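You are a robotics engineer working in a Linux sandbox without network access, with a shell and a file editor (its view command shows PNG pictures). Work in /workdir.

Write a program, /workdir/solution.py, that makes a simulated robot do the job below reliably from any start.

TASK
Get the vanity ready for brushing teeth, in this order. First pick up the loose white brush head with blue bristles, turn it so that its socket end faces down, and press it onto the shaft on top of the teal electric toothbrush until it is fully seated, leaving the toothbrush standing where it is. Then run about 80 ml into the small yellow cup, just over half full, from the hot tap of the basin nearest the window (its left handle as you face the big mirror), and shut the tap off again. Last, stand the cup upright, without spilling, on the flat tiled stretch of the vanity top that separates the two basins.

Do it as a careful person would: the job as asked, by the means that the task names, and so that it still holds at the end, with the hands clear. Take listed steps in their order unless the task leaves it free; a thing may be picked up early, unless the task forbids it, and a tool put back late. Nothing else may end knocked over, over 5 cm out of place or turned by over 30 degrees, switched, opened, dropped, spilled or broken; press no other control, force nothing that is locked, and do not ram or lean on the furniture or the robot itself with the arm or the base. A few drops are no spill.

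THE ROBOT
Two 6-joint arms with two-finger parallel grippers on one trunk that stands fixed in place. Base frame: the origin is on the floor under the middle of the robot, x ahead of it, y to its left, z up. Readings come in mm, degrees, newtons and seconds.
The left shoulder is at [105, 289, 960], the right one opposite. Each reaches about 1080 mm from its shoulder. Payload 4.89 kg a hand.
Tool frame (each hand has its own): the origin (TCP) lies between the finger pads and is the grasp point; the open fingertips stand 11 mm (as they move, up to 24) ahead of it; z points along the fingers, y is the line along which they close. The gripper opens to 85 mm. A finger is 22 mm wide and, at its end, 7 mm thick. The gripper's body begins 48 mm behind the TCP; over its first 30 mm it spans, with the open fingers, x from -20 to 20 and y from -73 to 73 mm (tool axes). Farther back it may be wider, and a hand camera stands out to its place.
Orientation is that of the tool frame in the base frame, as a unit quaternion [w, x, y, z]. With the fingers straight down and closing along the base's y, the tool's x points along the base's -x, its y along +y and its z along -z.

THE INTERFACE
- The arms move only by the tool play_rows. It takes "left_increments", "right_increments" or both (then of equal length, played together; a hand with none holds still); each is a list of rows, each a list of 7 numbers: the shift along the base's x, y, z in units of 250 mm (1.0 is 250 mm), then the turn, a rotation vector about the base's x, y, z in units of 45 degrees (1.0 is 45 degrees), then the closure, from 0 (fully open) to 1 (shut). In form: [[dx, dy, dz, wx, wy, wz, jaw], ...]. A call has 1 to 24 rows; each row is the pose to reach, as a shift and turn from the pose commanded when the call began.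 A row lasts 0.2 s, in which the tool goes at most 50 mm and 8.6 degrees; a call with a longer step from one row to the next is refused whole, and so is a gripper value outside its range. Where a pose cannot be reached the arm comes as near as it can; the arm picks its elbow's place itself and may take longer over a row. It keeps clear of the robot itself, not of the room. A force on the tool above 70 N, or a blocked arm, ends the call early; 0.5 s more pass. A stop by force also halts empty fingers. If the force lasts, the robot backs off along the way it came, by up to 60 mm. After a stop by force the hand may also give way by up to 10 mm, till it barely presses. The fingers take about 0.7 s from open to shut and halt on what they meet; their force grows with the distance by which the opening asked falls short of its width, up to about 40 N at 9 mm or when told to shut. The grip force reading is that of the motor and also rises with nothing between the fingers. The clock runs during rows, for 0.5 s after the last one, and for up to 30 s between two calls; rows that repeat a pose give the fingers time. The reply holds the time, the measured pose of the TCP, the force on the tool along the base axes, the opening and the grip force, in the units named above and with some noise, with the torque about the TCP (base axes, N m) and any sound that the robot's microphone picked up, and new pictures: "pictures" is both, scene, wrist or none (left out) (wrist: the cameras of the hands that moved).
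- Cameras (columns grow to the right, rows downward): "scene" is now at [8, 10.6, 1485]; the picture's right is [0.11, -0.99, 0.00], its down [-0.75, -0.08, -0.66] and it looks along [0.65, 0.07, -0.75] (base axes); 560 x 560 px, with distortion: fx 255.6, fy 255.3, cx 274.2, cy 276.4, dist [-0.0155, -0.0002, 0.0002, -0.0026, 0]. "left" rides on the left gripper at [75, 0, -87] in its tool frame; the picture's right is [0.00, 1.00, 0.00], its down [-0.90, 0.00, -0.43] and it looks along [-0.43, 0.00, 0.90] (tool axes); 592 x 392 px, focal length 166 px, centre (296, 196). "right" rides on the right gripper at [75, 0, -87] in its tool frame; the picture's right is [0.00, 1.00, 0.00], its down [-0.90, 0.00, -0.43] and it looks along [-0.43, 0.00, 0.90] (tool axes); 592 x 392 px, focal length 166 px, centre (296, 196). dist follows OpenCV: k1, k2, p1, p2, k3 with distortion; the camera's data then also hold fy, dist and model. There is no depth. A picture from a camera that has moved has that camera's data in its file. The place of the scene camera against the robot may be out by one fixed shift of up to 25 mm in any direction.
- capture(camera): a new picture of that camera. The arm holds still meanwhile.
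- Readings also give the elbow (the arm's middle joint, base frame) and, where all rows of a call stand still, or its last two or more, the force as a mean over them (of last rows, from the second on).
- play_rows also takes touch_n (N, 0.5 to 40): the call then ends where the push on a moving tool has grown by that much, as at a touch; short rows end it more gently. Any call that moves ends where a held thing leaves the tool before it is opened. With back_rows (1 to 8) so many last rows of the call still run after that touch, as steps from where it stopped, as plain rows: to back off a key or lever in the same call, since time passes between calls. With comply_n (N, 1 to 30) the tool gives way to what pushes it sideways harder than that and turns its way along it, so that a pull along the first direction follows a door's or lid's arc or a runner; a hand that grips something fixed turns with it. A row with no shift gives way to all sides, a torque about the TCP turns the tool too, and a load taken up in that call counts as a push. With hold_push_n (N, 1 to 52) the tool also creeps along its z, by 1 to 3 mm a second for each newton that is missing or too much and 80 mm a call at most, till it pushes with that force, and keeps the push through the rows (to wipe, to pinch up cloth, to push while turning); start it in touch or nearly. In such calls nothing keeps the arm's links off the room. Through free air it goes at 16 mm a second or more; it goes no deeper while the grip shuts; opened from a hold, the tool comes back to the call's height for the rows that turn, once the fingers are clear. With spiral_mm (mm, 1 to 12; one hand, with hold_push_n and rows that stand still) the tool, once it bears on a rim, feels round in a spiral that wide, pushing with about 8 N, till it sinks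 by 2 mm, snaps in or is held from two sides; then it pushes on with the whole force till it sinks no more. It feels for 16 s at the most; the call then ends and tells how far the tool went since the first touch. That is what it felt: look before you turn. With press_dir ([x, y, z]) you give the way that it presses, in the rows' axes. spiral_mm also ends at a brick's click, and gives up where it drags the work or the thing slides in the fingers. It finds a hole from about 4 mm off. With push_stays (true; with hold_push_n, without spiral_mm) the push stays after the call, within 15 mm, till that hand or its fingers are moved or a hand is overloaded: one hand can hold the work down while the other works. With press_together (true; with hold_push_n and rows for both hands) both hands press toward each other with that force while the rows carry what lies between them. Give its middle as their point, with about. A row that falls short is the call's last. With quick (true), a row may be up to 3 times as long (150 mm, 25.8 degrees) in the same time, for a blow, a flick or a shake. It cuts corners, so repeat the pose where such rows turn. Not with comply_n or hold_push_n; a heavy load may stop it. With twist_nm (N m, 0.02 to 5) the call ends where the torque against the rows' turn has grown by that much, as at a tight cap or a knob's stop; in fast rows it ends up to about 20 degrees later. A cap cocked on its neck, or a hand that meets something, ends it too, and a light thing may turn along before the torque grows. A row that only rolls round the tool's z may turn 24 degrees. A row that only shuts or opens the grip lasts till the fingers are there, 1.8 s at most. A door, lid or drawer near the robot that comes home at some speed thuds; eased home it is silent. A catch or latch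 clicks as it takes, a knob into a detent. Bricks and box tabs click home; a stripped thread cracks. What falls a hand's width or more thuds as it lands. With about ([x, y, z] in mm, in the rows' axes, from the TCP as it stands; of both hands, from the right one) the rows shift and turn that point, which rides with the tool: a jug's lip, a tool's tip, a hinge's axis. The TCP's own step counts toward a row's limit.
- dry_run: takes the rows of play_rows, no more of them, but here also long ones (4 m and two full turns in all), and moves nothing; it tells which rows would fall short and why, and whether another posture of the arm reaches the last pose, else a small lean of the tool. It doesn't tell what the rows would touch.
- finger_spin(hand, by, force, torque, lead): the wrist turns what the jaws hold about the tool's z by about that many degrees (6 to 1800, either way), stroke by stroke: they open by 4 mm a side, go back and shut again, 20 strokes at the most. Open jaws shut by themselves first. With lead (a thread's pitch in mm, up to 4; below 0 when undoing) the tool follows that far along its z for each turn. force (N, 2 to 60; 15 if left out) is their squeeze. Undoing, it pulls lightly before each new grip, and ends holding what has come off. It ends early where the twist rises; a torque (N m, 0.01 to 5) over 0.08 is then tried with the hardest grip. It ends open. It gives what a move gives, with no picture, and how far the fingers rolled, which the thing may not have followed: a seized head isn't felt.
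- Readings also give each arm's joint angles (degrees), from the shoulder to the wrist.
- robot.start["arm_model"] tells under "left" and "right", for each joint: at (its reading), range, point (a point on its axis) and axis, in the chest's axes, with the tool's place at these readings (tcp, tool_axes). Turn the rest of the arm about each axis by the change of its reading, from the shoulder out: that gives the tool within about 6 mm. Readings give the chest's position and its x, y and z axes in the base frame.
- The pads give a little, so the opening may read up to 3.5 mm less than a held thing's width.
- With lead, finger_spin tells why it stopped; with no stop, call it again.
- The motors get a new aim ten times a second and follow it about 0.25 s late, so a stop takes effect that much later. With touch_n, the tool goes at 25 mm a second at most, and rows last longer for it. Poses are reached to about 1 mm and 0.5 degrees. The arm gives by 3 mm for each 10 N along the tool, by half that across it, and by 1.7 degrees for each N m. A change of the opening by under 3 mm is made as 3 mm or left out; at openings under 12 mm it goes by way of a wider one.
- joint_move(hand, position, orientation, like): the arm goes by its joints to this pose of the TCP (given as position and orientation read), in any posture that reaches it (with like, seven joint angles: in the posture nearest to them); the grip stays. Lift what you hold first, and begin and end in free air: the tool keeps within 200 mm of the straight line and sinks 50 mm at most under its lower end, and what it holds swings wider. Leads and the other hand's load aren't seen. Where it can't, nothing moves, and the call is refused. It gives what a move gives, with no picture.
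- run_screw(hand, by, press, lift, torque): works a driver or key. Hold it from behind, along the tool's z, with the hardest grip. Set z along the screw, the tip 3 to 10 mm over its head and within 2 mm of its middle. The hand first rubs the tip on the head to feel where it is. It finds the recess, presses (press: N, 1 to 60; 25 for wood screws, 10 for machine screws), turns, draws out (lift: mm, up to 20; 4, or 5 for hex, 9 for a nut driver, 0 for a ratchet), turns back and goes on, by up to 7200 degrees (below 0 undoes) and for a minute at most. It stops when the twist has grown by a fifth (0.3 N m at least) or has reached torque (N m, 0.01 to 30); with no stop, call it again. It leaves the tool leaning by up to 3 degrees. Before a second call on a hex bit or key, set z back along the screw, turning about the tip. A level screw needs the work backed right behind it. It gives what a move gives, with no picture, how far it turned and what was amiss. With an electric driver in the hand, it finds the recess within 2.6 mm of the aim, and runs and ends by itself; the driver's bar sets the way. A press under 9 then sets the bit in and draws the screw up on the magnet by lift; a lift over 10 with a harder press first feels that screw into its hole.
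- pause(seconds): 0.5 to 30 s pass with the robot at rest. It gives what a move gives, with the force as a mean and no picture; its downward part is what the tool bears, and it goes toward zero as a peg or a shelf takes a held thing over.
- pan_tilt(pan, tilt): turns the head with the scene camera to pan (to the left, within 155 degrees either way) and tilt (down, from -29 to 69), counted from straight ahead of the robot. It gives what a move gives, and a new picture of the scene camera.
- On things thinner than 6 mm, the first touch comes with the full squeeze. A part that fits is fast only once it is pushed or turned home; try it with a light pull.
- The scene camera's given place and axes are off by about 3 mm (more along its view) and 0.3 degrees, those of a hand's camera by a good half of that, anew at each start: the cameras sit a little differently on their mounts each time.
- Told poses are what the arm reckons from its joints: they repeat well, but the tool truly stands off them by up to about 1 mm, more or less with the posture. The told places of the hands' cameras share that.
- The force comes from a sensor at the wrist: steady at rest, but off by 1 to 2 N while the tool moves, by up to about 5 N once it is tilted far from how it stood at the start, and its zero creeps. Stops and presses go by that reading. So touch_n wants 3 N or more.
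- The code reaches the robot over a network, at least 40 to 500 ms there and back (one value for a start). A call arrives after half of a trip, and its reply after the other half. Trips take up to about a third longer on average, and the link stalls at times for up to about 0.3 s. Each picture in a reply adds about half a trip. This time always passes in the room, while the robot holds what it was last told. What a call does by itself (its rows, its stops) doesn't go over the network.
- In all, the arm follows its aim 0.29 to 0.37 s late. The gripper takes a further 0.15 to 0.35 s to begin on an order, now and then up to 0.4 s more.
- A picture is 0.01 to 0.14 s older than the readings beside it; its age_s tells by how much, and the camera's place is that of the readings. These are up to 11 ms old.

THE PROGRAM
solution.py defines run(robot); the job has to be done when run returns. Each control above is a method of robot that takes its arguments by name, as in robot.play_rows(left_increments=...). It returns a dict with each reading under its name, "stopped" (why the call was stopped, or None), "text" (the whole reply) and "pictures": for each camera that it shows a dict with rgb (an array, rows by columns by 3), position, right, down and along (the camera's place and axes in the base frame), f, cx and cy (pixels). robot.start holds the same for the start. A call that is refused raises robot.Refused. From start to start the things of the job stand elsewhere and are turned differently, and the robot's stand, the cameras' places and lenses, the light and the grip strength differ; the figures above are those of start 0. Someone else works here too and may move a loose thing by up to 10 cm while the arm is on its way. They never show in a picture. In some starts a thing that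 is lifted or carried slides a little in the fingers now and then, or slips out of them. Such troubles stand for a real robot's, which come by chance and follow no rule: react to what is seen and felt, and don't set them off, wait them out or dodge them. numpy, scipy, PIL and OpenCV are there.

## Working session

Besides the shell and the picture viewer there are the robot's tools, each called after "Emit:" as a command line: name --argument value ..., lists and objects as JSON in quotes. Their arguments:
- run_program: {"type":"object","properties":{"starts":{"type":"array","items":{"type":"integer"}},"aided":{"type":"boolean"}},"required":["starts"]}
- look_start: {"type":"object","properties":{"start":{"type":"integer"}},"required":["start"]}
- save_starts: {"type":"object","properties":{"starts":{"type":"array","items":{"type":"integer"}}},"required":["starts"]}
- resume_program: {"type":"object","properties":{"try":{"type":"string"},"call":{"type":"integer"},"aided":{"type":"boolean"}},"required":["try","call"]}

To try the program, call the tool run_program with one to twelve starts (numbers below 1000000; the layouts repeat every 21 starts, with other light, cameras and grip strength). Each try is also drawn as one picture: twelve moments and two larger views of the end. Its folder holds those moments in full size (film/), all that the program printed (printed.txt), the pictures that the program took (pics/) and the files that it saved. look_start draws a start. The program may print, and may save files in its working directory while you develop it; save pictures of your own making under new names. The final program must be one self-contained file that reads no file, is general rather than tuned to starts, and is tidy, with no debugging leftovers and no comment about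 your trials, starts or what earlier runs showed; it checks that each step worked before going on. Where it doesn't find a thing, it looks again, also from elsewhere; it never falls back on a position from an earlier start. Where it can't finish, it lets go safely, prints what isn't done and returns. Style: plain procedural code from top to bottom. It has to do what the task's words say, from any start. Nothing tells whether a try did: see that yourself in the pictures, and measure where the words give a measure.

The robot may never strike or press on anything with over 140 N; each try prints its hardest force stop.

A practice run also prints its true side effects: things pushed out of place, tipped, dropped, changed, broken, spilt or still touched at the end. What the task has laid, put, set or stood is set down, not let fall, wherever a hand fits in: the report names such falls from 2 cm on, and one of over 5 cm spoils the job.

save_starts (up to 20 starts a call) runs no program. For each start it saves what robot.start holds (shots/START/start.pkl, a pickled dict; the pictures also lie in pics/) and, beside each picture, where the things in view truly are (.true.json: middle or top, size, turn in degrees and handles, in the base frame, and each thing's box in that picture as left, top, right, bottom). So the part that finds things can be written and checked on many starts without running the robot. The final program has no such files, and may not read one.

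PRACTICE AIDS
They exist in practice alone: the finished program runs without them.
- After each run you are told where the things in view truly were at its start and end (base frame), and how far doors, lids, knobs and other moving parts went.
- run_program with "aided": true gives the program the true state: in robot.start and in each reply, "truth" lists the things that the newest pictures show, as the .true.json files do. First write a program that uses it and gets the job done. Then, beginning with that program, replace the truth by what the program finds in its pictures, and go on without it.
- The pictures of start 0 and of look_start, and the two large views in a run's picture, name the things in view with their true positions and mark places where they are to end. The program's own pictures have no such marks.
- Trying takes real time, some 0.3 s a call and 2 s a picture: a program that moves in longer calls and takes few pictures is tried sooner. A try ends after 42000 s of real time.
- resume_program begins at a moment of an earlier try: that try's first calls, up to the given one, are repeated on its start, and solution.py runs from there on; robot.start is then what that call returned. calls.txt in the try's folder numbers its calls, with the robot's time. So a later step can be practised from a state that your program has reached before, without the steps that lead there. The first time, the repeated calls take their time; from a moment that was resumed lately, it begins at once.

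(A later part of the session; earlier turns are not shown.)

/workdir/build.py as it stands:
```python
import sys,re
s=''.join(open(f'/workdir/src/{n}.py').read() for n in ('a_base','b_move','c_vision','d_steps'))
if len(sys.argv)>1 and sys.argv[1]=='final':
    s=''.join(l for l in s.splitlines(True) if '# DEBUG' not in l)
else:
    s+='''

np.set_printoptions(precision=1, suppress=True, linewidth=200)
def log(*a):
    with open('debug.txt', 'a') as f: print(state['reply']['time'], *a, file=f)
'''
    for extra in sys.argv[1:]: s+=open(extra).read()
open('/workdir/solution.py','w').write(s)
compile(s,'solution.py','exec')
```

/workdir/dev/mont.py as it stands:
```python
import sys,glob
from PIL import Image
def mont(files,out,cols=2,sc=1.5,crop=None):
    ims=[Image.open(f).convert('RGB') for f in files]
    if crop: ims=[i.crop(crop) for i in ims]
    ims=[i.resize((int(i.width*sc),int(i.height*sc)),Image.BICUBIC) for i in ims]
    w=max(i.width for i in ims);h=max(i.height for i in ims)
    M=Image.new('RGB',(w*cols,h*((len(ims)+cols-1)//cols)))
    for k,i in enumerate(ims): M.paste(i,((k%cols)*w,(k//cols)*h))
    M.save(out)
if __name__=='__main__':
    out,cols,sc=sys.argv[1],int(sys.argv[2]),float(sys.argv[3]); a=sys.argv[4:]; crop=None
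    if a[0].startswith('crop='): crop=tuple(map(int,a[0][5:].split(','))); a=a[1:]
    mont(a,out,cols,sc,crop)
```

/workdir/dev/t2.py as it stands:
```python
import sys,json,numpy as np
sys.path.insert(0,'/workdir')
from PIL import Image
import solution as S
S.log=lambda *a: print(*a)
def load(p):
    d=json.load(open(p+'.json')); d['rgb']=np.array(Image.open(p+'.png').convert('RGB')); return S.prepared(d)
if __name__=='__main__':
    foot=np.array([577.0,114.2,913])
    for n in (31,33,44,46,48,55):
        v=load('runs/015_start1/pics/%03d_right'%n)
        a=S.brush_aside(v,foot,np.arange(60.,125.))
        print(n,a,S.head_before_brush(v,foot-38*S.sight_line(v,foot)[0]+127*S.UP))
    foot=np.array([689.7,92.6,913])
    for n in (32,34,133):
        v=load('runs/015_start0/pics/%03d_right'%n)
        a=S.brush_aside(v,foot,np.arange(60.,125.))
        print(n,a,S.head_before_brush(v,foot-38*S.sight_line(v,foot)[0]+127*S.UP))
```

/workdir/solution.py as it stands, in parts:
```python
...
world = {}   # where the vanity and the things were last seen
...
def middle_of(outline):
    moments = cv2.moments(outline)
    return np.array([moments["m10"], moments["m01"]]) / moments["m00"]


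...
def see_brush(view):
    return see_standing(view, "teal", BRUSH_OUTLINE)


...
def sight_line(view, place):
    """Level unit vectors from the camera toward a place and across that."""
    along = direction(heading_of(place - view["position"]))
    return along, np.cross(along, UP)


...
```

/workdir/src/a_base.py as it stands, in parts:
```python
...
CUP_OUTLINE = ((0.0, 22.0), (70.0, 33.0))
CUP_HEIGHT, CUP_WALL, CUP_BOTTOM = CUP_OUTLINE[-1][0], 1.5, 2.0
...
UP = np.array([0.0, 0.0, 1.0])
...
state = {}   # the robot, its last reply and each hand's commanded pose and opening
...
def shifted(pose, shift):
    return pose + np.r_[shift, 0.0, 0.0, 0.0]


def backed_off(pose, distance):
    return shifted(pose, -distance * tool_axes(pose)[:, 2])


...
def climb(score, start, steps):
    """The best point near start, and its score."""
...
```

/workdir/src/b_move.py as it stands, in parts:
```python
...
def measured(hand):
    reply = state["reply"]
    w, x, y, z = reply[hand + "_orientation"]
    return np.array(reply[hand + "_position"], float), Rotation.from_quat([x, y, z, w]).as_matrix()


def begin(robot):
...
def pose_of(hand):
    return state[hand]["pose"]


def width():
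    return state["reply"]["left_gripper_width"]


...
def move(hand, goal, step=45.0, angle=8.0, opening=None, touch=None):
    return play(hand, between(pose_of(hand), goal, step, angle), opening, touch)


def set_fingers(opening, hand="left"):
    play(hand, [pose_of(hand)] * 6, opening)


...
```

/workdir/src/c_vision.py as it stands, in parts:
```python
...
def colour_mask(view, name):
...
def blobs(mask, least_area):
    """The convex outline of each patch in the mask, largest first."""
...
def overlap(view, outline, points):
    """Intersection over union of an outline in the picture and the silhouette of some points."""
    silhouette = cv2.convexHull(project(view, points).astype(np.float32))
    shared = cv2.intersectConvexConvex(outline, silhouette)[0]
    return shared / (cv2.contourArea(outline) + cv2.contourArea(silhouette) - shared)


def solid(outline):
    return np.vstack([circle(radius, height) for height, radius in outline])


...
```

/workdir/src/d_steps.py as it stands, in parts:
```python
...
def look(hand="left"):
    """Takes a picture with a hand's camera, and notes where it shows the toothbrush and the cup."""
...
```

```bash
cd /workdir && f(){ grep -v "steer\|room\|  teal\|  yellow" runs/016_start$1/debug.txt | cut -c1-230 | sed 's/np.float64//g; s/stopped in row.*asked; the commanded pose[^[]*//'; }; echo == 21; f 21 | head -75; echo == 5; f 5 | sed -n '/faucet/,$p' | head -24
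```

```text
== 21
6.4 vanity [719.9 517.3  -0.4] 0.64 []
13.7 fingers [(-1.2230778353467853), (-1.0782785375011654), (-1.5507969043467085)]
16.0 head [584.9 190.7  -2.9] 0.9 63 -8 0.3
19.5 head [583.9 190.4  -2.3] 0.99 62 -8 0.34
21.7 head [583.7 190.1   0.1] 0.98 62 -10 0.18
21.7 head [463.1 130.1 -89.9] 0.41 65 -12 0.21
27.5 stop left [633.3 189.9 938.3] [-0.2, 0.8, 1.4]
27.5    touched -0.8272727272727707 -0.7292293270654682
31.1    grip head 18.7 23.5
39.6 head [582.7 190.8  -1. ] 0.89 64 -7 0.28
43.1 head [582.2 190.7  -0.8] 0.97 63 -8 0.32
45.3 head [583.6 189.5   2.3] 0.99 62 -9 0.21
50.3 stop left [633.9 191.4 938.3] [0.0, 0.5, 1.9]
50.3    touched -0.8272727272727707 -0.7292293270654682
54.1    grip head 18.7 23.6
62.8 head [583.8 189.9   2.2] 0.97 63 -8 0.4
66.3 head [583.  190.1   1.9] 0.98 62 -8 0.35
68.5 head [580.7 189.5   4.6] 0.99 64 -10 0.19
73.5 stop left [630.5 193.  938.2] [0.2, 0.9, 1.8]
73.5    touched -0.8272727272727707 -0.8292293270653772
77.2    grip head 14.0 23.7
90.1    brush edges [1.3 0.6] 0.14 0
90.1    head edges [(0.760649332724085), (1.3430664711633593)] [0 0]
90.1    sight 0.89 ((1.1266499948523536), (-0.32963261423766527), (-2.785266801379431))
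93.7    brush edges [1.9 2.2] 0.5 0
93.7    holder 2.2973913470383662 [691.3  89.7 913. ] [45.6 -0.  34.2] 75
108.8 stop left [ 674.7  103.4 1125.9] [1.8, 0.5, 0.6]
108.8    poke [0. 0. 0.] [-0.1  0.4 -6. ] -0.2 [1.8, 0.5, 0.6]
109.9    push 1125.8 [2.2, 0.2, 5.3] []
110.9    push 1125.0 [1.4, 0.6, 6.5] []
112.0    push 1121.2 [1.7, 0.3, 5.4] []
113.1    push 1120.4 [1.4, 0.1, 8.8] []
114.2    push 1119.3 [1.4, 0.2, 13.7] []
114.2    depth 12.336572400463183
115.2    push 1118.6 [1.3, 0.1, 16.9] []
116.3    push 1114.4 [1.7, -0.7, 13.8] ['heard: snap']
117.3    push 1114.0 [1.4, -0.9, 18.0] []
134.4 faucet [719.1 520.2] 0.68
134.4 lever 1.0 0.65
144.2    lever grip 39.6 [-20.4, -1.8, 1.1]
145.8    turned [-6.7, 4.9, 1.7] [0.16, 0.22, -0.68]
155.6 lever 7.5 0.64
165.3    lever grip 41.2 [-10.3, 0.9, 1.0]
166.6    turned [-6.4, 2.5, 1.1] [-0.01, 0.24, -0.73]
175.9 lever 7.5 0.59
185.6    lever grip 40.9 [-11.1, -0.4, 1.6]
186.8    turned [-7.0, 2.2, 0.8] [0.06, 0.2, -0.75]
196.2 lever 7.5 0.61
205.9    lever grip 41.2 [-10.4, 0.6, 1.0]
207.2    turned [-7.1, 2.3, 0.7] [0.05, 0.21, -0.76]
216.9 lever 7.5 0.65
226.6    lever grip 41.2 [-8.0, -1.2, 1.7]
227.9    turned [-4.6, 2.6, 1.5] [-0.03, 0.4, -0.67]
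243.7 lever 7.0 0.62
253.3    lever grip 41.2 [-11.6, -0.1, 1.2]
254.6    turned [-6.1, 2.4, 0.8] [0.03, 0.2, -0.73]
264.2 lever 7.5 0.62
274.1    lever grip 40.9 [-11.6, -2.4, 1.6]
275.4    turned [-6.4, 0.4, 1.8] [0.0, 0.34, -0.73]
284.8 lever 7.5 0.66
294.4    lever grip 40.9 [-11.2, 0.4, 1.5]
295.7    turned [-6.2, 2.2, 0.8] [-0.03, 0.32, -0.75]
305.1 lever 7.0 0.62
314.8    lever grip 40.9 [-10.3, -1.4, 1.4]
316.1    turned [-4.1, 2.3, 0.3] [0.05, 0.25, -0.65]
325.4 lever 7.5 0.63
334.9    lever grip 41.2 [-9.9, -1.3, 1.2]
336.2    turned [-6.3, -0.3, 1.3] [0.09, 0.24, -0.75]
351.9 lever 6.5 0.64
361.5    lever grip 40.9 [-11.0, 0.1, 1.8]
362.8    turned [-4.5, 2.7, 1.0] [0.15, 0.12, -0.61]
372.0 lever 7.5 0.64
381.7    lever grip 40.9 [-10.6, 1.1, 1.1]
383.0    turned [-7.0, 1.5, 1.0] [0.28, 0.01, -0.7]
392.3 lever 8.0 0.6
== 5
83.4 faucet [711.6 521.8] 0.55
83.4 lever 1.5 0.47
92.2    lever grip 39.7 [0.7, -0.2, 0.1]
93.8    turned [5.0, 1.2, -0.2] [-0.01, 0.28, -0.26]
102.5 lever 14.0 0.52
111.5    lever grip 40.0 [4.4, 0.9, 0.9]
112.4    turned [-1.4, -1.0, 3.3] [0.01, 0.24, 0.27]
121.4 lever 14.0 0.55
130.2    lever grip 39.7 [4.5, 0.8, 0.6]
131.1    turned [-0.5, 0.4, 1.9] [0.03, 0.11, 0.32]
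139.6 lever 15.0 0.53
149.8    lever grip 40.0 [2.9, 0.7, 2.8]
151.0    turned [-0.7, 0.7, 3.4] [-0.03, -0.17, 0.25]
160.9 lever 14.5 0.51
169.8    lever grip 40.0 [2.9, 2.5, 1.0]
171.0    turned [-1.4, 1.6, 2.1] [-0.1, 0.42, 0.27]
186.2 lever 14.0 0.55
195.4    lever grip 39.7 [1.5, 0.6, 1.4]
196.3    turned [-1.1, 0.0, 2.4] [-0.02, 0.34, 0.33]
204.9 lever 15.0 0.55
215.7    lever grip 40.0 [3.9, 2.4, 1.6]
216.8    turned [-0.7, 0.1, 2.5] [0.05, 0.3, 0.33]
227.5 lever 14.5 0.56
236.4    lever grip 40.0 [3.3, 2.6, 1.4]
```

```bash
cd /workdir && f(){ grep -v "steer\|room\|  yellow" runs/016_start$1/debug.txt | cut -c1-200 | sed 's/np.float64//g; s/stopped in row.*asked; the commanded pose[^[]*//'; }; for s in 3 4 10; do echo == $s; f $s | sed -n '/grip/,$p' | head -16; done; echo == 14; grep -v "steer" runs/016_start14/debug.txt | cut -c1-200 | sed -n '/faucet/,$p' | head -40
```

```text
== 3
30.8    grip head 14.0 42.6
35.9    teal [488. 211.] 0.91
44.3    teal [488.1 210.4] 0.84
44.3    brush edges [0.5 0.3] 1.34 55
47.4    teal [488.  210.5] 0.85
50.1    teal [488.  209.9] 0.83
50.1    brush edges [ 0.4 -0.1] 1.61 56
53.2    teal [486.9 210.2] 0.84
55.9    teal [487.5 210.6] 0.84
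55.9    brush edges [0.2 0. ] 1.37 63
59.1    teal [487.7 210.7] 0.84
61.8    teal [487.6 210.3] 0.85
61.8    brush edges [0.4 0.1] 1.27 58
64.9    teal [487.9 210.7] 0.85
67.9    teal [487.9 210.5] 0.85
67.9    brush edges [ 0.1 -0.2] 0.39 63
== 4
28.6    grip head 14.0 26.0
33.7    teal [708.5  99.8] 0.87
34.9    teal [708.4 100.5] 0.89
41.6    teal [710.9 102.8] 0.73
41.6    brush edges [0.5 0.8] 0.35 20
41.6    head edges [None, (-2.2232358973394475)] [18  0]
41.6    sight 0.76 ((-2.307496557440598), (0.4588287492186524), (2.802527730550198))
42.7    teal [711.3 103.6] 0.71
42.7    brush edges [-0.2  0.1] 0.3 0
42.7    head edges [(-0.421734125159209), (-0.146618545667431)] [0 0]
42.7    sight 0.02 ((-0.46292043034371444), (0.7877413041609421), (0.1142533116311316))
45.7    teal [756.   14.7] 0.61
45.7    brush edges [nan nan] nan 36
45.7    holder None [709.   99.9 913. ] [41.1  0.  28.9] 75
48.8    teal [709. 101.] 0.88
51.5    teal [715.7 107.2] 0.74
== 10
34.5    grip head 14.0 19.7
39.8    teal [797.4 -81.4] 0.92
47.8    teal [796.4 -82.1] 0.62
47.8    brush edges [ 1.6 -0. ] 0.64 44
52.2    teal [795.1 -82.6] 0.86
56.1    teal [794.8 -82.4] 0.66
56.1    brush edges [ 1.4 -0.5] 0.57 41
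60.5    teal [796.2 -82.3] 0.84
64.7    teal [794.8 -82.5] 0.62
64.7    brush edges [ 1.1 -0.6] 0.72 42
69.1    teal [795.4 -82.6] 0.85
73.0    teal [795.  -82.8] 0.61
73.0    brush edges [ 1.2 -0.3] 0.94 37
77.4    teal [796.4 -82.3] 0.84
81.3    teal [796.  -82.6] 0.62
81.3    brush edges [ 1.1 -0.6] 0.59 43
== 14
71.7 faucet [665.  517.6] 0.62
71.7 lever 1.0 0.52
71.7    room 20
80.9    lever grip 39.6 [-8.1, -1.6, -0.3]
82.5    turned [-1.3, 0.8, -1.1] [0.26, -0.23, -0.45]
87.8    room 20
91.2 lever 11.0 0.57
91.2    room 21.3
91.2    room 20
96.9    teal [700.8 196.4] 0.94
96.9    yellow [755.5  82.3] 0.96
98.7    teal [700.  195.8] 0.86
98.7    yellow [756.   82.6] 0.96
105.0    grip cup 64.8 39.7
106.4    room 20
109.7 stop left stopped in row 11 (left hand): the held thing left the tool; the commanded pose is now the measured one [ 752.6   94.8 1234. ] [-0.3, 0.1, -0.9]
115.7    room 20
117.5    teal [694.2 191.6] 0.82
117.5    yellow [781.9  64.8] 0.9
117.5    yellow [781.9  64.8] 0.9
117.5    room 22.4
117.5    room 20
122.4    yellow [783.1  39.1] 0.68
122.4    room 20
125.6    teal [700.3 193.6] 0.79
125.6    yellow [786.5  65.7] 0.83
125.6    yellow [786.5  65.7] 0.83
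125.6    room 22.4
125.6    room 20
130.0    yellow [783.4  39.5] 0.68
130.0    room 20
133.3    teal [699.  192.1] 0.77
133.3    yellow [786.1  65.5] 0.83
133.3    yellow [786.1  65.5] 0.83
133.3    room 22.5
133.3    room 20
137.8    yellow [783.4  39. ] 0.68
137.8    room 20
141.0    teal [699.9 193.1] 0.78
141.0    yellow [786.8  65.5] 0.83
```

```bash
cd /workdir && for s in 3 4 10 21 14; do echo $s $(ls runs/016_start$s/pics | grep png | tr '\n' ' '); done
```

```text
3 000_left.png 000_right.png 000_scene.png 005_left.png 008_left.png 010_left.png 012_left.png 016_left.png 018_left.png 028_right.png 032_right.png 035_right.png 039_right.png 042_right.png 046_right.png 049_right.png 053_right.png 056_right.png 060_right.png
4 000_left.png 000_right.png 000_scene.png 005_left.png 008_left.png 010_left.png 012_left.png 016_left.png 018_left.png 027_right.png 029_right.png 033_right.png 035_right.png 039_left.png 042_right.png 046_right.png 049_left.png 053_right.png 056_right.png 058_right.png 062_left.png 065_right.png 069_right.png 072_left.png 076_right.png 079_right.png 083_left.png
10 000_left.png 000_right.png 000_scene.png 005_left.png 008_left.png 010_left.png 013_left.png 016_left.png 019_left.png 028_right.png 032_right.png 036_right.png 039_right.png 043_right.png 047_right.png 050_right.png 054_right.png 058_right.png 062_right.png
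21 000_left.png 000_right.png 000_scene.png 005_left.png 008_left.png 010_left.png 012_left.png 016_left.png 018_left.png 030_left.png 034_left.png 036_left.png 048_left.png 051_left.png 054_left.png 063_right.png 067_right.png 071_left.png 099_right.png 103_left.png 106_left.png 118_left.png 130_left.png 142_left.png 154_left.png 169_left.png 181_left.png 192_left.png 203_left.png 214_left.png 229_left.png 240_left.png 251_left.png 262_left.png 273_left.png 287_left.png 297_left.png 308_left.png 319_left.png 330_left.png 344_left.png 354_left.png 365_left.png 375_left.png 386_left.png
14 000_left.png 000_right.png 000_scene.png 005_left.png 008_left.png 010_left.png 012_left.png 016_left.png 018_left.png 028_right.png 032_right.png 035_left.png 051_right.png 055_left.png 058_left.png 071_left.png 075_left.png 077_left.png 090_left.png 094_left.png 096_left.png 100_left.png 102_left.png 106_left.png 108_left.png 112_left.png 114_left.png 121_left.png 124_left.png 127_left.png 129_left.png 133_left.png 135_left.png 138_left.png 141_left.png 148_left.png 150_left.png 153_left.png 156_left.png 159_left.png 161_left.png 165_left.png 167_left.png 174_left.png 176_left.png 179_left.png 181_left.png 185_left.png 187_left.png 190_left.png 192_left.png
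```

```bash
cd /workdir && R=runs/016_start && python dev/mont.py /tmp/m.png 3 2 crop=170,30,420,300 ${R}3/pics/032_right.png ${R}10/pics/032_right.png ${R}4/pics/035_right.png ${R}4/pics/039_left.png ${R}21/pics/018_left.png ${R}21/pics/054_left.png
```

```text
(no output)
```

View /tmp/m.png

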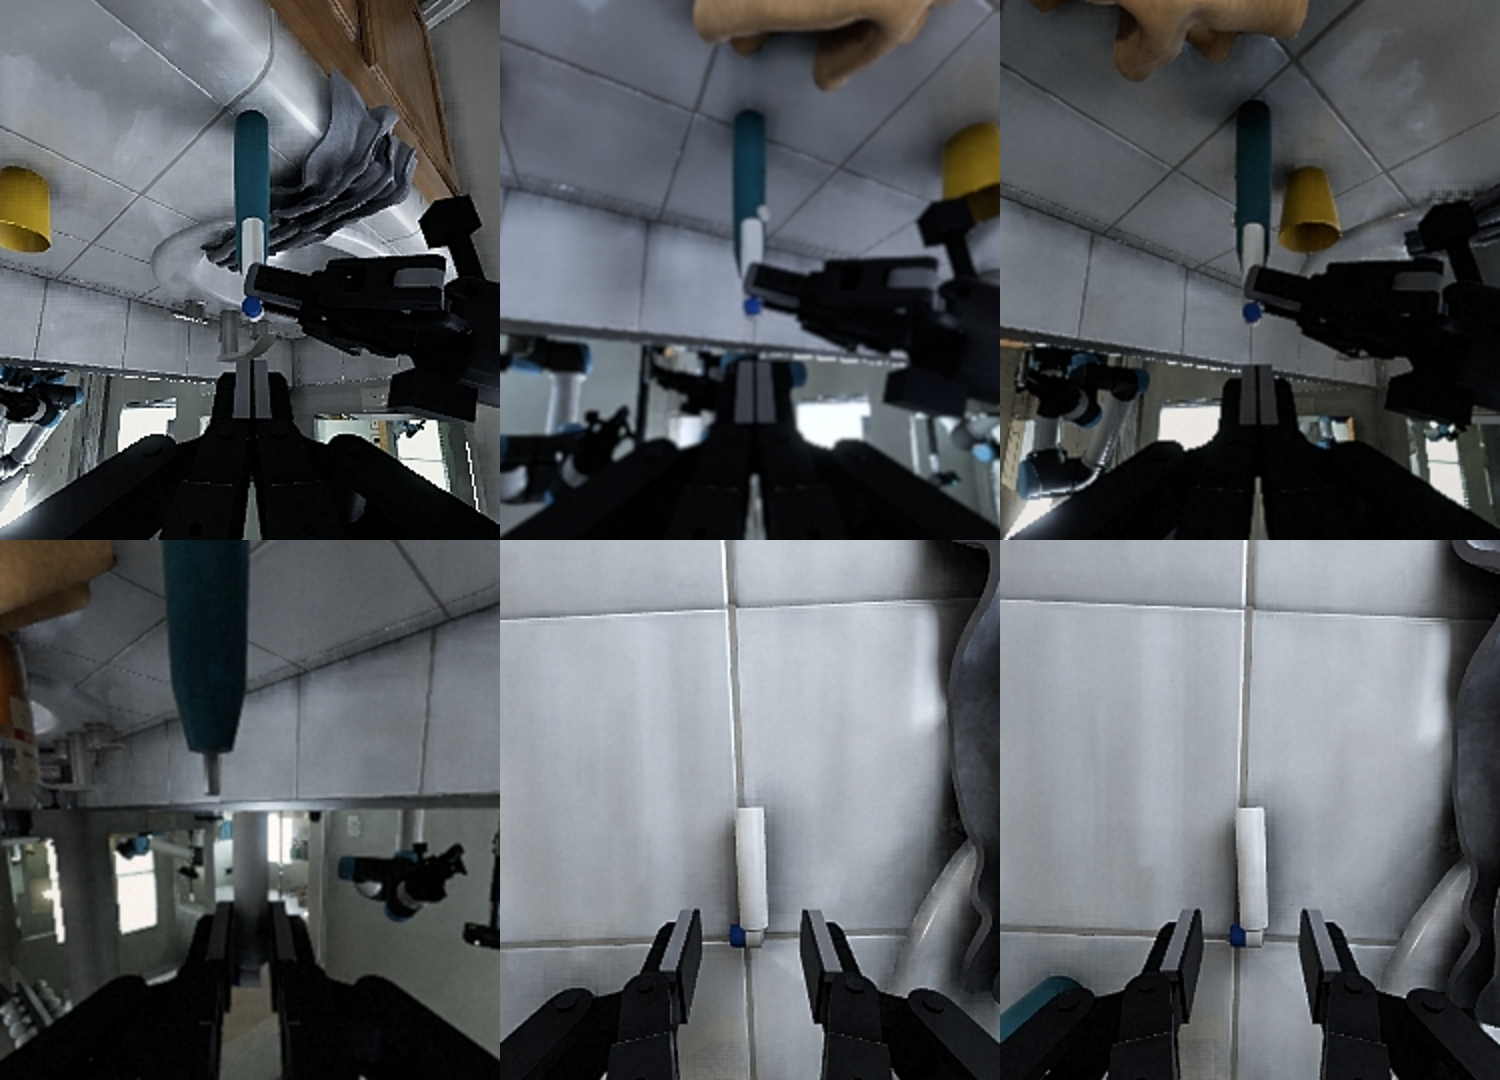

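```bash
cd /workdir; sed -n '76,95p' runs/016_start14/calls.txt | cut -c1-260; ls runs/016_start14/film; for s in 21 2 3 4 5 8 9 10 11 14; do echo $s $(grep -B3 "stop left" runs/016_start$s/debug.txt | grep " head \[" | head -1) '|' $(grep "grip head\|grip cup" runs/016_start$s/debug.txt | tr '\n' ' '); done; for s in 2 8 9 11; do echo == $s; grep "  t \|level\|volume\|lever\|under" runs/016_start$s/debug.txt | tr '\n' ';' ; echo; done
```

```text
76 125.7 s capture
77 129.0 s play_rows
78 130.0 s play_rows
79 130.1 s capture
80 133.3 s play_rows
81 133.4 s capture
82 136.8 s play_rows
83 137.8 s play_rows
84 137.9 s capture
85 141.0 s play_rows
86 141.1 s capture
87 144.4 s play_rows
88 145.4 s play_rows
89 145.5 s capture
90 148.5 s play_rows
91 148.7 s capture
92 150.9 s play_rows
93 152.7 s play_rows
94 154.7 s play_rows
95 157.8 s play_rows
00_0s.png
01_17s.png
02_35s.png
03_54s.png
04_72s.png
05_91s.png
06_110s.png
07_129s.png
08_153s.png
09_185s.png
10_217s.png
11_258s.png
21 19.5 head [583.9 190.4 -2.3] 0.99 62 -8 0.34 | 31.1 grip head 18.7 23.5 54.1 grip head 18.7 23.6 77.2 grip head 14.0 23.7
2 18.7 head [577.6 241.8 -2.3] 0.94 64 -9 0.27 | 29.1 grip head 14.0 32.8 126.8 grip cup 64.8 33.2 200.6 grip cup 62.4 32.6
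3 20.1 head [408.9 106. -62.2] 0.46 66 8 -0.34 | 30.8 grip head 14.0 42.6
4 18.1 head [578.1 239.9 -0.7] 0.98 64 -9 0.37 | 28.6 grip head 14.0 26.0
5 21.0 head [576.5 189.5 -0.8] 0.99 64 -9 0.25 | 31.4 grip head 14.1 42.8
8 34.3 head [578.5 192. -0.9] 0.96 64 -9 0.27 | 44.3 grip head 14.0 42.4 124.5 grip cup 63.2 42.7 201.2 grip cup 64.4 42.6
9 24.1 head [528.9 239.3 -0.6] 0.95 63 -9 0.48 | 36.1 grip head 14.1 44.0 124.2 grip cup 62.7 43.9 204.4 grip cup 60.5 41.3
10 21.3 head [581.1 190.7 -1.1] 0.97 63 -9 0.34 | 34.5 grip head 14.0 19.7
11 36.5 head [529.7 191.1 -2. ] 0.99 62 -9 0.36 | 46.5 grip head 13.9 23.6 137.6 grip cup 64.3 23.5 244.2 grip cup 64.3 23.6
14 18.2 head [529.8 190.4 -2.2] 0.96 63 -8 0.28 | 29.4 grip head 14.0 40.2 105.0 grip cup 64.8 39.7
== 2
96.9 lever 2.0 0.66;105.6    lever grip 39.6 [-0.4, 0.0, 1.2];115.6 lever 12.0 0.7;137.7    under [-0.67, 1.72, 0.49] [-0.3  0.3 -0.3];139.1    t 3.6 0.08;140.6    t 5.1 0.18;142.0    t 6.5 0.27;143.5    t 8.0 0.31;145.0    t 9.5 0.41;146.4    t 10.9 0.47;147.9    t 12.4 0.56;151.0    level 44.25;151.0 volume 77.8 flow 5.89;170.3 lever 12.5 0.71;179.1    lever grip 39.6 [2.7, 2.3, 3.8];189.7 lever 1.5 0.69;
== 8
91.5 lever 1.0 0.78;100.3    lever grip 39.6 [3.1, -1.1, 2.4];110.8 lever 9.5 0.77;136.2    under [0.26, -1.96, -0.27] [ 0.2 -0.3  0.2];137.8    t 3.8 0.05;139.4    t 5.4 0.17;141.0    t 7.0 0.26;142.7    t 8.7 0.35;144.2    t 10.2 0.41;145.8    t 11.8 0.49;145.8    level 43.75;149.4    level 46.75;149.4 volume 83.8 flow 6.45;169.1 lever 10.5 0.83;178.0    lever grip 39.6 [2.6, -2.4, 0.8];188.0 lever -0.5 0.78;
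== 9
87.3 lever 0.0 0.58;98.1    lever grip 39.6 [-0.7, -1.2, 0.5];110.6 lever 10.5 0.66;136.5    under [-0.55, 0.03, -0.65] [0.6 0.3 0.1];138.6    t 4.5 0.09;140.6    t 6.5 0.21;142.6    t 8.5 0.31;144.6    t 10.5 0.45;144.6    level 40.5;148.7    level 44.25;148.7 volume 77.8 flow 6.43;170.1 lever 10.0 0.64;180.1    lever grip 39.6 [1.0, -1.0, 0.7];191.1 lever -1.0 0.55;
== 11
100.2 lever 1.5 0.47;110.7    lever grip 39.4 [-4.0, 0.0, 0.9];122.9 lever 12.5 0.52;151.3    under [-0.87, 0.61, -0.75] [-0.1 -0.1  0.7];151.3    level 41.75;160.1    under [-0.97, 0.51, -0.42] [-0.4 -0.2  0.6];160.1    level 41.0;168.9    under [-0.43, 0.83, -0.83] [0.1 0.  0.9];168.9    level 40.5;177.8    under [-0.46, 0.69, -0.74] [0.3 0.  0.9];177.8    level 46.0;182.1    level 49.5;182.1 volume 90.6 flow 5.27;205.7 lever 12.5 0.51;217.5    lever grip 40.5 [-0.6, 1.2, 1.2];229.8 lever -0.5 0.54;
```

```bash
cd /workdir && R=runs/016_start14/pics && python dev/mont.py /tmp/m.png 2 1.2 $R/077_left.png $R/090_left.png $R/094_left.png $R/096_left.png
```

```text
(no output)
```

View /tmp/m.png

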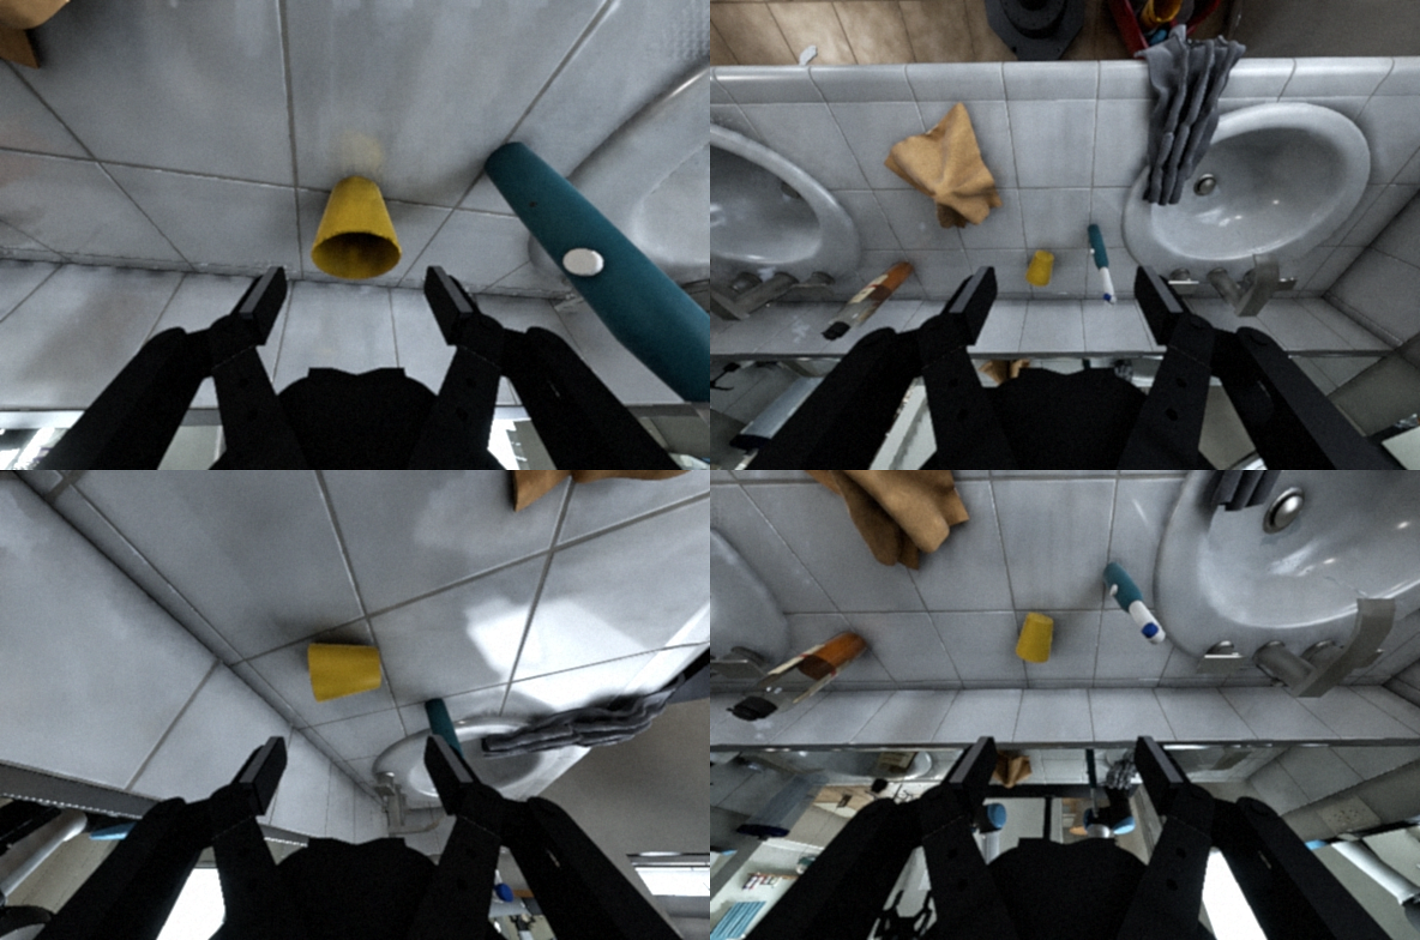

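```bash
cd /workdir && awk '$2>95 && $2<116' runs/016_start14/calls.txt | cut -c1-200; cat > /tmp/x1.py <<'EOF'

def run(robot):
    begin(robot)
    state["left"]["opening"] = 50.0
    print(robot.start['left_position'], robot.start['left_gripper_width'], pose_of('left'))
    def where():
        view = look()
        outlines = blobs(colour_mask(view, "yellow"), 300)
        if not outlines: return None
        points = solid(CUP_OUTLINE)
        foot, fit = climb(lambda place: overlap(view, outlines[0], points + place), measured("left")[0] - CUP_HEIGHT * UP, (3, 3, 3))
        return (foot + CUP_HEIGHT * UP - measured("left")[0]).round(1), round(fit, 2)
    print(where())
    try:
        for k in range(10):
            move("left", shifted(pose_of("left"), 25 * UP), step=25)
            print(state['reply']['time'], measured('left')[0][2], width(), state['reply']['left_finger_force'], where())
    except Trouble as t:
        print(t, state['reply']['text'])
EOF
python build.py /tmp/x1.py
```

```text
57 95.9 s play_rows
58 96.9 s play_rows
59 97.0 s capture
60 98.7 s play_rows
61 98.8 s capture
62 100.0 s play_rows
63 102.4 s play_rows
64 105.0 s play_rows
65 106.4 s play_rows
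66 109.7 s play_rows
67 112.0 s play_rows
68 113.6 s play_rows
69 115.7 s play_rows
```

Emit:
resume_program --try "016_start14" --call 65

```text
start 14: the program ran to its end; ended at 116 s after 16 calls; force stops 0; side effects: cup tipped; picture: runs/017_start14/film.png
truly, at the start (base frame, mm): electric toothbrush middle [700.0, 195.0, 996.0], turned -11.0 degrees; rinse cup middle [757.0, 83.0, 948.0], turned -162.0 degrees; vanity top top [670.0, -60.0, 913.0], turned 0.0 degrees; grey cleaning cloth middle [479.0, 337.0, 926.0], its own corners [[375.0, 253.0, 867.0], [620.0, 289.0, 933.0], [617.0, 368.0, 895.0], [363.0, 414.0, 874.0]], 36% lying open; orange cleaning cloth middle [577.0, -101.0, 945.0], its own corners [[544.0, -234.0, 916.0], [692.0, -111.0, 916.0], [634.0, -11.0, 916.0], [444.0, -50.0, 916.0]], 57% lying open; worn toothbrush head middle [565.0, 187.0, 920.0], turned 90.0 degrees
truly, at the end (base frame, mm): electric toothbrush middle [700.0, 195.0, 996.0], turned -11.0 degrees; rinse cup middle [787.0, 50.0, 940.0], turned -126.0 degrees; worn toothbrush head middle [698.0, 193.0, 1098.0], turned -38.0 degrees; electric toothbrush start button middle [697.0, 179.0, 1013.0], slid to -0.0 (shut 0.0, open 2.0); orange cleaning cloth middle [577.0, -101.0, 945.0], its own corners [[544.0, -234.0, 916.0], [692.0, -111.0, 916.0], [634.0, -11.0, 916.0], [444.0, -50.0, 916.0]], 57% lying open; dish soap bottle lid middle [815.0, -312.0, 1107.0], turned to -0.0 degrees (shut 0.0, open 150.0); window side cold tap middle [838.0, 424.0, 959.0], turned to 0.0 degrees (shut 0.0, open 80.0); dish soap bottle middle [816.0, -312.0, 1008.0], turned -62.0 degrees; grey cleaning cloth middle [479.0, 337.0, 926.0], its own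 corners [[375.0, 253.0, 867.0], [620.0, 289.0, 933.0], [617.0, 368.0, 895.0], [363.0, 414.0, 874.0]], 36% lying open
truly, parts that move: window side cold tap turns from 0 (shut) to 80 (open) degrees: 0 at the start, 0 to 0 on the way, 0 at the end; window side hot tap turns from 0 (shut) to 80 (open) degrees: 0 at the start, 0 to 10.1 on the way, 10.1 at the end; window side drain stopper slides from 0 (shut) to 8 (open) mm: 0 at the start, 0 to 0 on the way, 0 at the end; window side top vanity drawer slides from 0 (shut) to 350 (open) mm: 0 at the start, 0 to 0 on the way, 0 at the end; window side safety outlet reset button slides from 0 (shut) to 2 (open) mm: -0 at the start, -0 to -0 on the way, -0 at the end; dish soap bottle lid turns from 0 (shut) to 150 (open) degrees: -0 at the start, -0 to -0 on the way, -0 at the end; electric toothbrush start button slides from 0 (shut) to 2 (open) mm: -0 at the start, -0 to -0 on the way, -0 at the end
[755.9, 82.5, 995.2] 64.8 [755.9  82.5 995.2   9.6  25.    0. ]
(array([-3.4, -0.3,  1. ]), np.float64(0.97))
107.7 1020.1 64.8 39.8 (array([-2.5, -0.4,  0. ]), np.float64(0.97))
109.0 1044.9 64.8 40.0 (array([-2.3, -0.5,  0.1]), np.float64(0.97))
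110.3 1069.5 64.8 39.9 (array([-1.9, -0.6, -0.2]), np.float64(0.97))
111.6 1095.4 64.8 40.1 (array([-2. , -0.7, -0.2]), np.float64(0.97))
112.9 1119.6 64.8 39.7 (array([-1.5, -0.6, -0.3]), np.float64(0.97))
114.2 1144.5 64.8 40.3 (array([-1.9, -0.7,  0.9]), np.float64(0.97))
115.4 1169.8 59.0 2.2 (array([ 101.6,  -22.4, -209. ]), np.float64(0.82))
stopped in row 1 (left hand): the held thing left the tool; the commanded pose is now the measured one time: 116.4
left_position: [755.6, 82.7, 1173.2]
left_orientation: [0.216, -0.082, 0.973, 0.018]
left_force: [-0.6, 0.8, -0.9]
left_moment: [-0.1, -0.12, -0.07]
left_gripper_width: 50.0
left_finger_force: 0.0
left_joint angles: [19.6, 27.3, 0.0, 60.2, 109.7, 101.9, 26.9]
left_elbow: [241.0, 348.1, 1338.0]
right_position: [379.7, -379.6, 1269.9]
right_orientation: [0.001, -0.001, 1.0, 0.002]
right_force: [0.1, 0.0, 0.4]
right_moment: [0.02, 0.02, 0.0]
right_gripper_width: 85.3
right_finger_force: 0.1
right_joint angles: [-17.5, -22.9, 0.0, 88.8, 65.9, 89.8, -17.7]
right_elbow: [-96.1, -362.9, 1351.0]
left joints allow a turn about the tool's z of: [200.0, -140.0]
chest position: [0.0, -0.0, 959.9]
chest axes: [[1.0, 0.0, 0.0], [0.0, 1.0, 0.0], [0.0, 0.0, 1.0]]
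head pan, tilt: [5.2, 42.3]
stopped in row 1 (left hand): the held thing left the tool; the commanded pose is now the measured one
```

```bash
cd /workdir && cat > /tmp/x1.py <<'EOF'

def run(robot):
    begin(robot)
    def where():
        view = look()
        outlines = blobs(colour_mask(view, "yellow"), 300)
        if not outlines: return None
        points = solid(CUP_OUTLINE)
        foot, fit = climb(lambda place: overlap(view, outlines[0], points + place), measured("left")[0] - CUP_HEIGHT * UP, (3, 3, 3))
        return (foot + CUP_HEIGHT * UP - measured("left")[0]).round(1), round(fit, 2)
    move("left", backed_off(pose_of("left"), -14), step=4)
    set_fingers(0.0)
    print(width(), where())
    try:
        for k in range(10):
            move("left", shifted(pose_of("left"), 30 * UP), step=25)
            print(state['reply']['time'], measured('left')[0][2], width(), state['reply']['left_finger_force'], where())
    except Trouble as t:
        print(t)
EOF
python build.py /tmp/x1.py
```

```text
(no output)
```

Emit:
resume_program --try "016_start14" --call 63

```text
start 14: the program ran to its end; ended at 117 s after 16 calls; force stops 0; side effects: cup tipped; picture: runs/018_start14/film.png
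truly, at the start (base frame, mm): electric toothbrush middle [700.0, 195.0, 996.0], turned -11.0 degrees; rinse cup middle [757.0, 83.0, 948.0], turned -162.0 degrees; vanity top top [670.0, -60.0, 913.0], turned 0.0 degrees; grey cleaning cloth middle [479.0, 337.0, 926.0], its own corners [[375.0, 253.0, 867.0], [620.0, 289.0, 933.0], [617.0, 368.0, 895.0], [363.0, 414.0, 874.0]], 36% lying open; orange cleaning cloth middle [577.0, -101.0, 945.0], its own corners [[544.0, -234.0, 916.0], [692.0, -111.0, 916.0], [634.0, -11.0, 916.0], [444.0, -50.0, 916.0]], 57% lying open; worn toothbrush head middle [565.0, 187.0, 920.0], turned 90.0 degrees
truly, at the end (base frame, mm): electric toothbrush middle [700.0, 195.0, 996.0], turned -11.0 degrees; rinse cup middle [871.0, -169.0, 974.0], turned -135.0 degrees; worn toothbrush head middle [698.0, 193.0, 1098.0], turned -38.0 degrees; electric toothbrush start button middle [697.0, 179.0, 1013.0], slid to -0.0 (shut 0.0, open 2.0); orange cleaning cloth middle [577.0, -101.0, 945.0], its own corners [[544.0, -234.0, 916.0], [692.0, -111.0, 916.0], [634.0, -11.0, 916.0], [444.0, -50.0, 916.0]], 57% lying open; dish soap bottle lid middle [815.0, -312.0, 1107.0], turned to -0.0 degrees (shut 0.0, open 150.0); window side cold tap middle [838.0, 424.0, 959.0], turned to 0.0 degrees (shut 0.0, open 80.0); dish soap bottle middle [816.0, -312.0, 1008.0], turned -62.0 degrees
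truly, parts that move: window side cold tap turns from 0 (shut) to 80 (open) degrees: 0 at the start, 0 to 0 on the way, 0 at the end; window side hot tap turns from 0 (shut) to 80 (open) degrees: 0 at the start, 0 to 10.1 on the way, 10.1 at the end; window side drain stopper slides from 0 (shut) to 8 (open) mm: 0 at the start, 0 to 0 on the way, 0 at the end; window side top vanity drawer slides from 0 (shut) to 350 (open) mm: 0 at the start, 0 to 0 on the way, 0 at the end; window side safety outlet reset button slides from 0 (shut) to 2 (open) mm: -0 at the start, -0 to -0 on the way, -0 at the end; dish soap bottle lid turns from 0 (shut) to 150 (open) degrees: -0 at the start, -0 to -0 on the way, -0 at the end; electric toothbrush start button slides from 0 (shut) to 2 (open) mm: -0 at the start, -0 to -0 on the way, -0 at the end
64.8 (array([-8.5, -1.2, 12.7]), np.float64(0.96))
108.1 1000.0 64.4 38.7 (array([-7.5, -1.2, 12.3]), np.float64(0.97))
109.6 1029.8 64.4 39.9 (array([-7.2, -1.4, 12.2]), np.float64(0.97))
111.1 1060.1 64.4 39.9 (array([-7.4, -1. , 12.5]), np.float64(0.97))
112.6 1089.9 64.4 39.9 (array([-7.2, -1.3, 12.3]), np.float64(0.97))
114.1 1120.1 64.4 40.0 (array([-7.4, -1.3, 13.7]), np.float64(0.97))
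115.6 1150.2 64.4 39.8 (array([-7.4, -1.6, 13.6]), np.float64(0.97))
stopped in row 2 (left hand): the held thing left the tool; the commanded pose is now the measured one
```

```bash
cd /workdir && python build.py && cat > dev/t3.py <<'EOF'
import sys,glob,numpy as np,cv2
sys.path.insert(0,'/workdir'); sys.path.insert(0,'/workdir/dev')
import solution as S
from t2 import load
S.log=lambda *a: None
T={21:(688,89),2:(855,16),3:(487,211),4:(700,89),5:(705,148),8:(488,171),9:(466,81),10:(795,-83),11:(511,123),14:(700,195)}
V={21:(714,517),2:(714,567),3:(714,517),4:(714,567),5:(714,517),8:(714,517),9:(664,567),10:(714,517),11:(664,517),14:(664,517)}
for s,t in T.items():
    S.world['vanity']=np.array([*V[s],0.])
    out=[]
    for p in sorted(glob.glob(f'runs/016_start{s}/pics/*.png')):
        if 'scene' in p or '000_' in p: continue
        v=load(p[:-4]); f=S.see_brush(v)
        if f is None: continue
        al,ac=S.sight_line(v,np.r_[t,913]); e=f-np.r_[t,913]
        out.append('%s%s d%.0f(%.1f,%.1f)'%(p.split('/')[-1][1:3],p.split('_')[-1][0],np.linalg.norm((v['position']-f)[:2]),e@al,e@ac))
    print(s,' '.join(out[:7]))
EOF
python dev/t3.py
```

```text
21 05l d329(-0.2,-1.8) 08l d169(1.4,1.3) 10l d33(2.2,-4.1) 12l d170(2.2,0.9) 30l d169(1.8,0.8) 48l d169(1.4,0.7) 63r d242(2.8,0.9)
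2 04l d473(-3.4,4.6) 07l d365(-13.7,3.8) 09l d241(-1.9,3.0) 11l d367(-12.2,4.2) 14l d241(-1.5,2.9) 31r d247(3.1,0.4) 83r d247(3.4,0.5)
3 05l d205(-3.9,0.7) 08l d85(0.2,1.7) 12l d86(0.8,1.7) 28r d240(0.7,0.7) 32r d240(0.4,1.2) 35r d240(0.4,1.0) 39r d239(-0.0,1.5)
4 05l d333(-2.7,2.6) 08l d192(-3.6,2.6) 10l d80(-0.5,0.1) 12l d190(-4.9,2.9) 16l d183(-8.3,2.2) 27r d255(13.5,-2.1) 29r d242(14.1,-2.2)
5 05l d277(-8.3,3.6) 08l d183(-6.8,-0.9) 12l d183(-7.2,-0.6) 28r d251(3.4,0.9) 64r d250(2.6,1.0)
8 05l d239(-6.4,4.3) 22l d265(1.4,-2.5) 44r d243(1.0,1.6) 72r d244(2.4,1.4)
9 05l d334(-1.6,0.9) 08l d97(-1.5,2.0) 12l d97(-0.7,2.3) 33r d242(0.8,0.8) 60r d243(1.5,1.5)
10 05l d531(0.6,0.2) 08l d342(-2.3,1.6) 10l d235(1.1,0.2) 13l d342(-2.7,2.1) 28r d245(2.9,-0.4) 36r d238(0.3,-0.3) 43r d241(1.4,-0.1)
11 05l d281(-3.9,1.2) 20l d157(-1.6,1.2) 23l d39(-2.6,-0.9) 26l d69(-3.1,1.7) 38r d240(0.8,-0.0) 65r d240(0.5,-0.7)
14 05l d235(-5.3,0.5) 08l d237(-4.5,1.5) 10l d110(-0.9,1.2) 12l d242(1.3,1.2) 28r d239(-0.6,1.2) 51r d240(-0.2,1.8) 75l d163(1.5,0.0)
```

```bash
cd /workdir && cat > dev/t4.py <<'EOF'
import sys,glob,numpy as np,cv2
sys.path.insert(0,'/workdir'); sys.path.insert(0,'/workdir/dev')
import solution as S
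from t2 import load
from PIL import Image
tiles=[]
for p,c in (('4/pics/029_right',(296,125)),('2/pics/007_left',None),('10/pics/032_right',(296,125)),('3/pics/032_right',(296,125)),('5/pics/008_left',None)):
    v=load('runs/016_start'+p)
    m=S.colour_mask(v,'teal')
    if c is None:
        c=S.middle_of(S.blobs(m,40)[0]).astype(int)
    sl=np.s_[max(c[1]-60,0):max(c[1]-60,0)+120,c[0]-35:c[0]+35]
    rgb=v['rgb']; b=cv2.GaussianBlur(rgb,(0,0),0.6)
    t=(b[...,1]+b[...,2])/2-b[...,0]
    r=t/(b.mean(2)+8)
    g=lambda x:np.repeat(np.clip(x,0,255)[...,None],3,2)
    tiles.append(np.vstack([np.hstack([np.clip(rgb[sl]*1.6,0,255),g(m[sl]*255.)]),np.hstack([g(t[sl]*5+40),g(r[sl]*200+40)])]))
im=np.hstack(tiles).astype(np.uint8)
Image.fromarray(cv2.resize(im,None,fx=2.4,fy=2.4,interpolation=cv2.INTER_NEAREST)).save('/tmp/m.png')
EOF
python dev/t4.py
```

```text
(no output)
```

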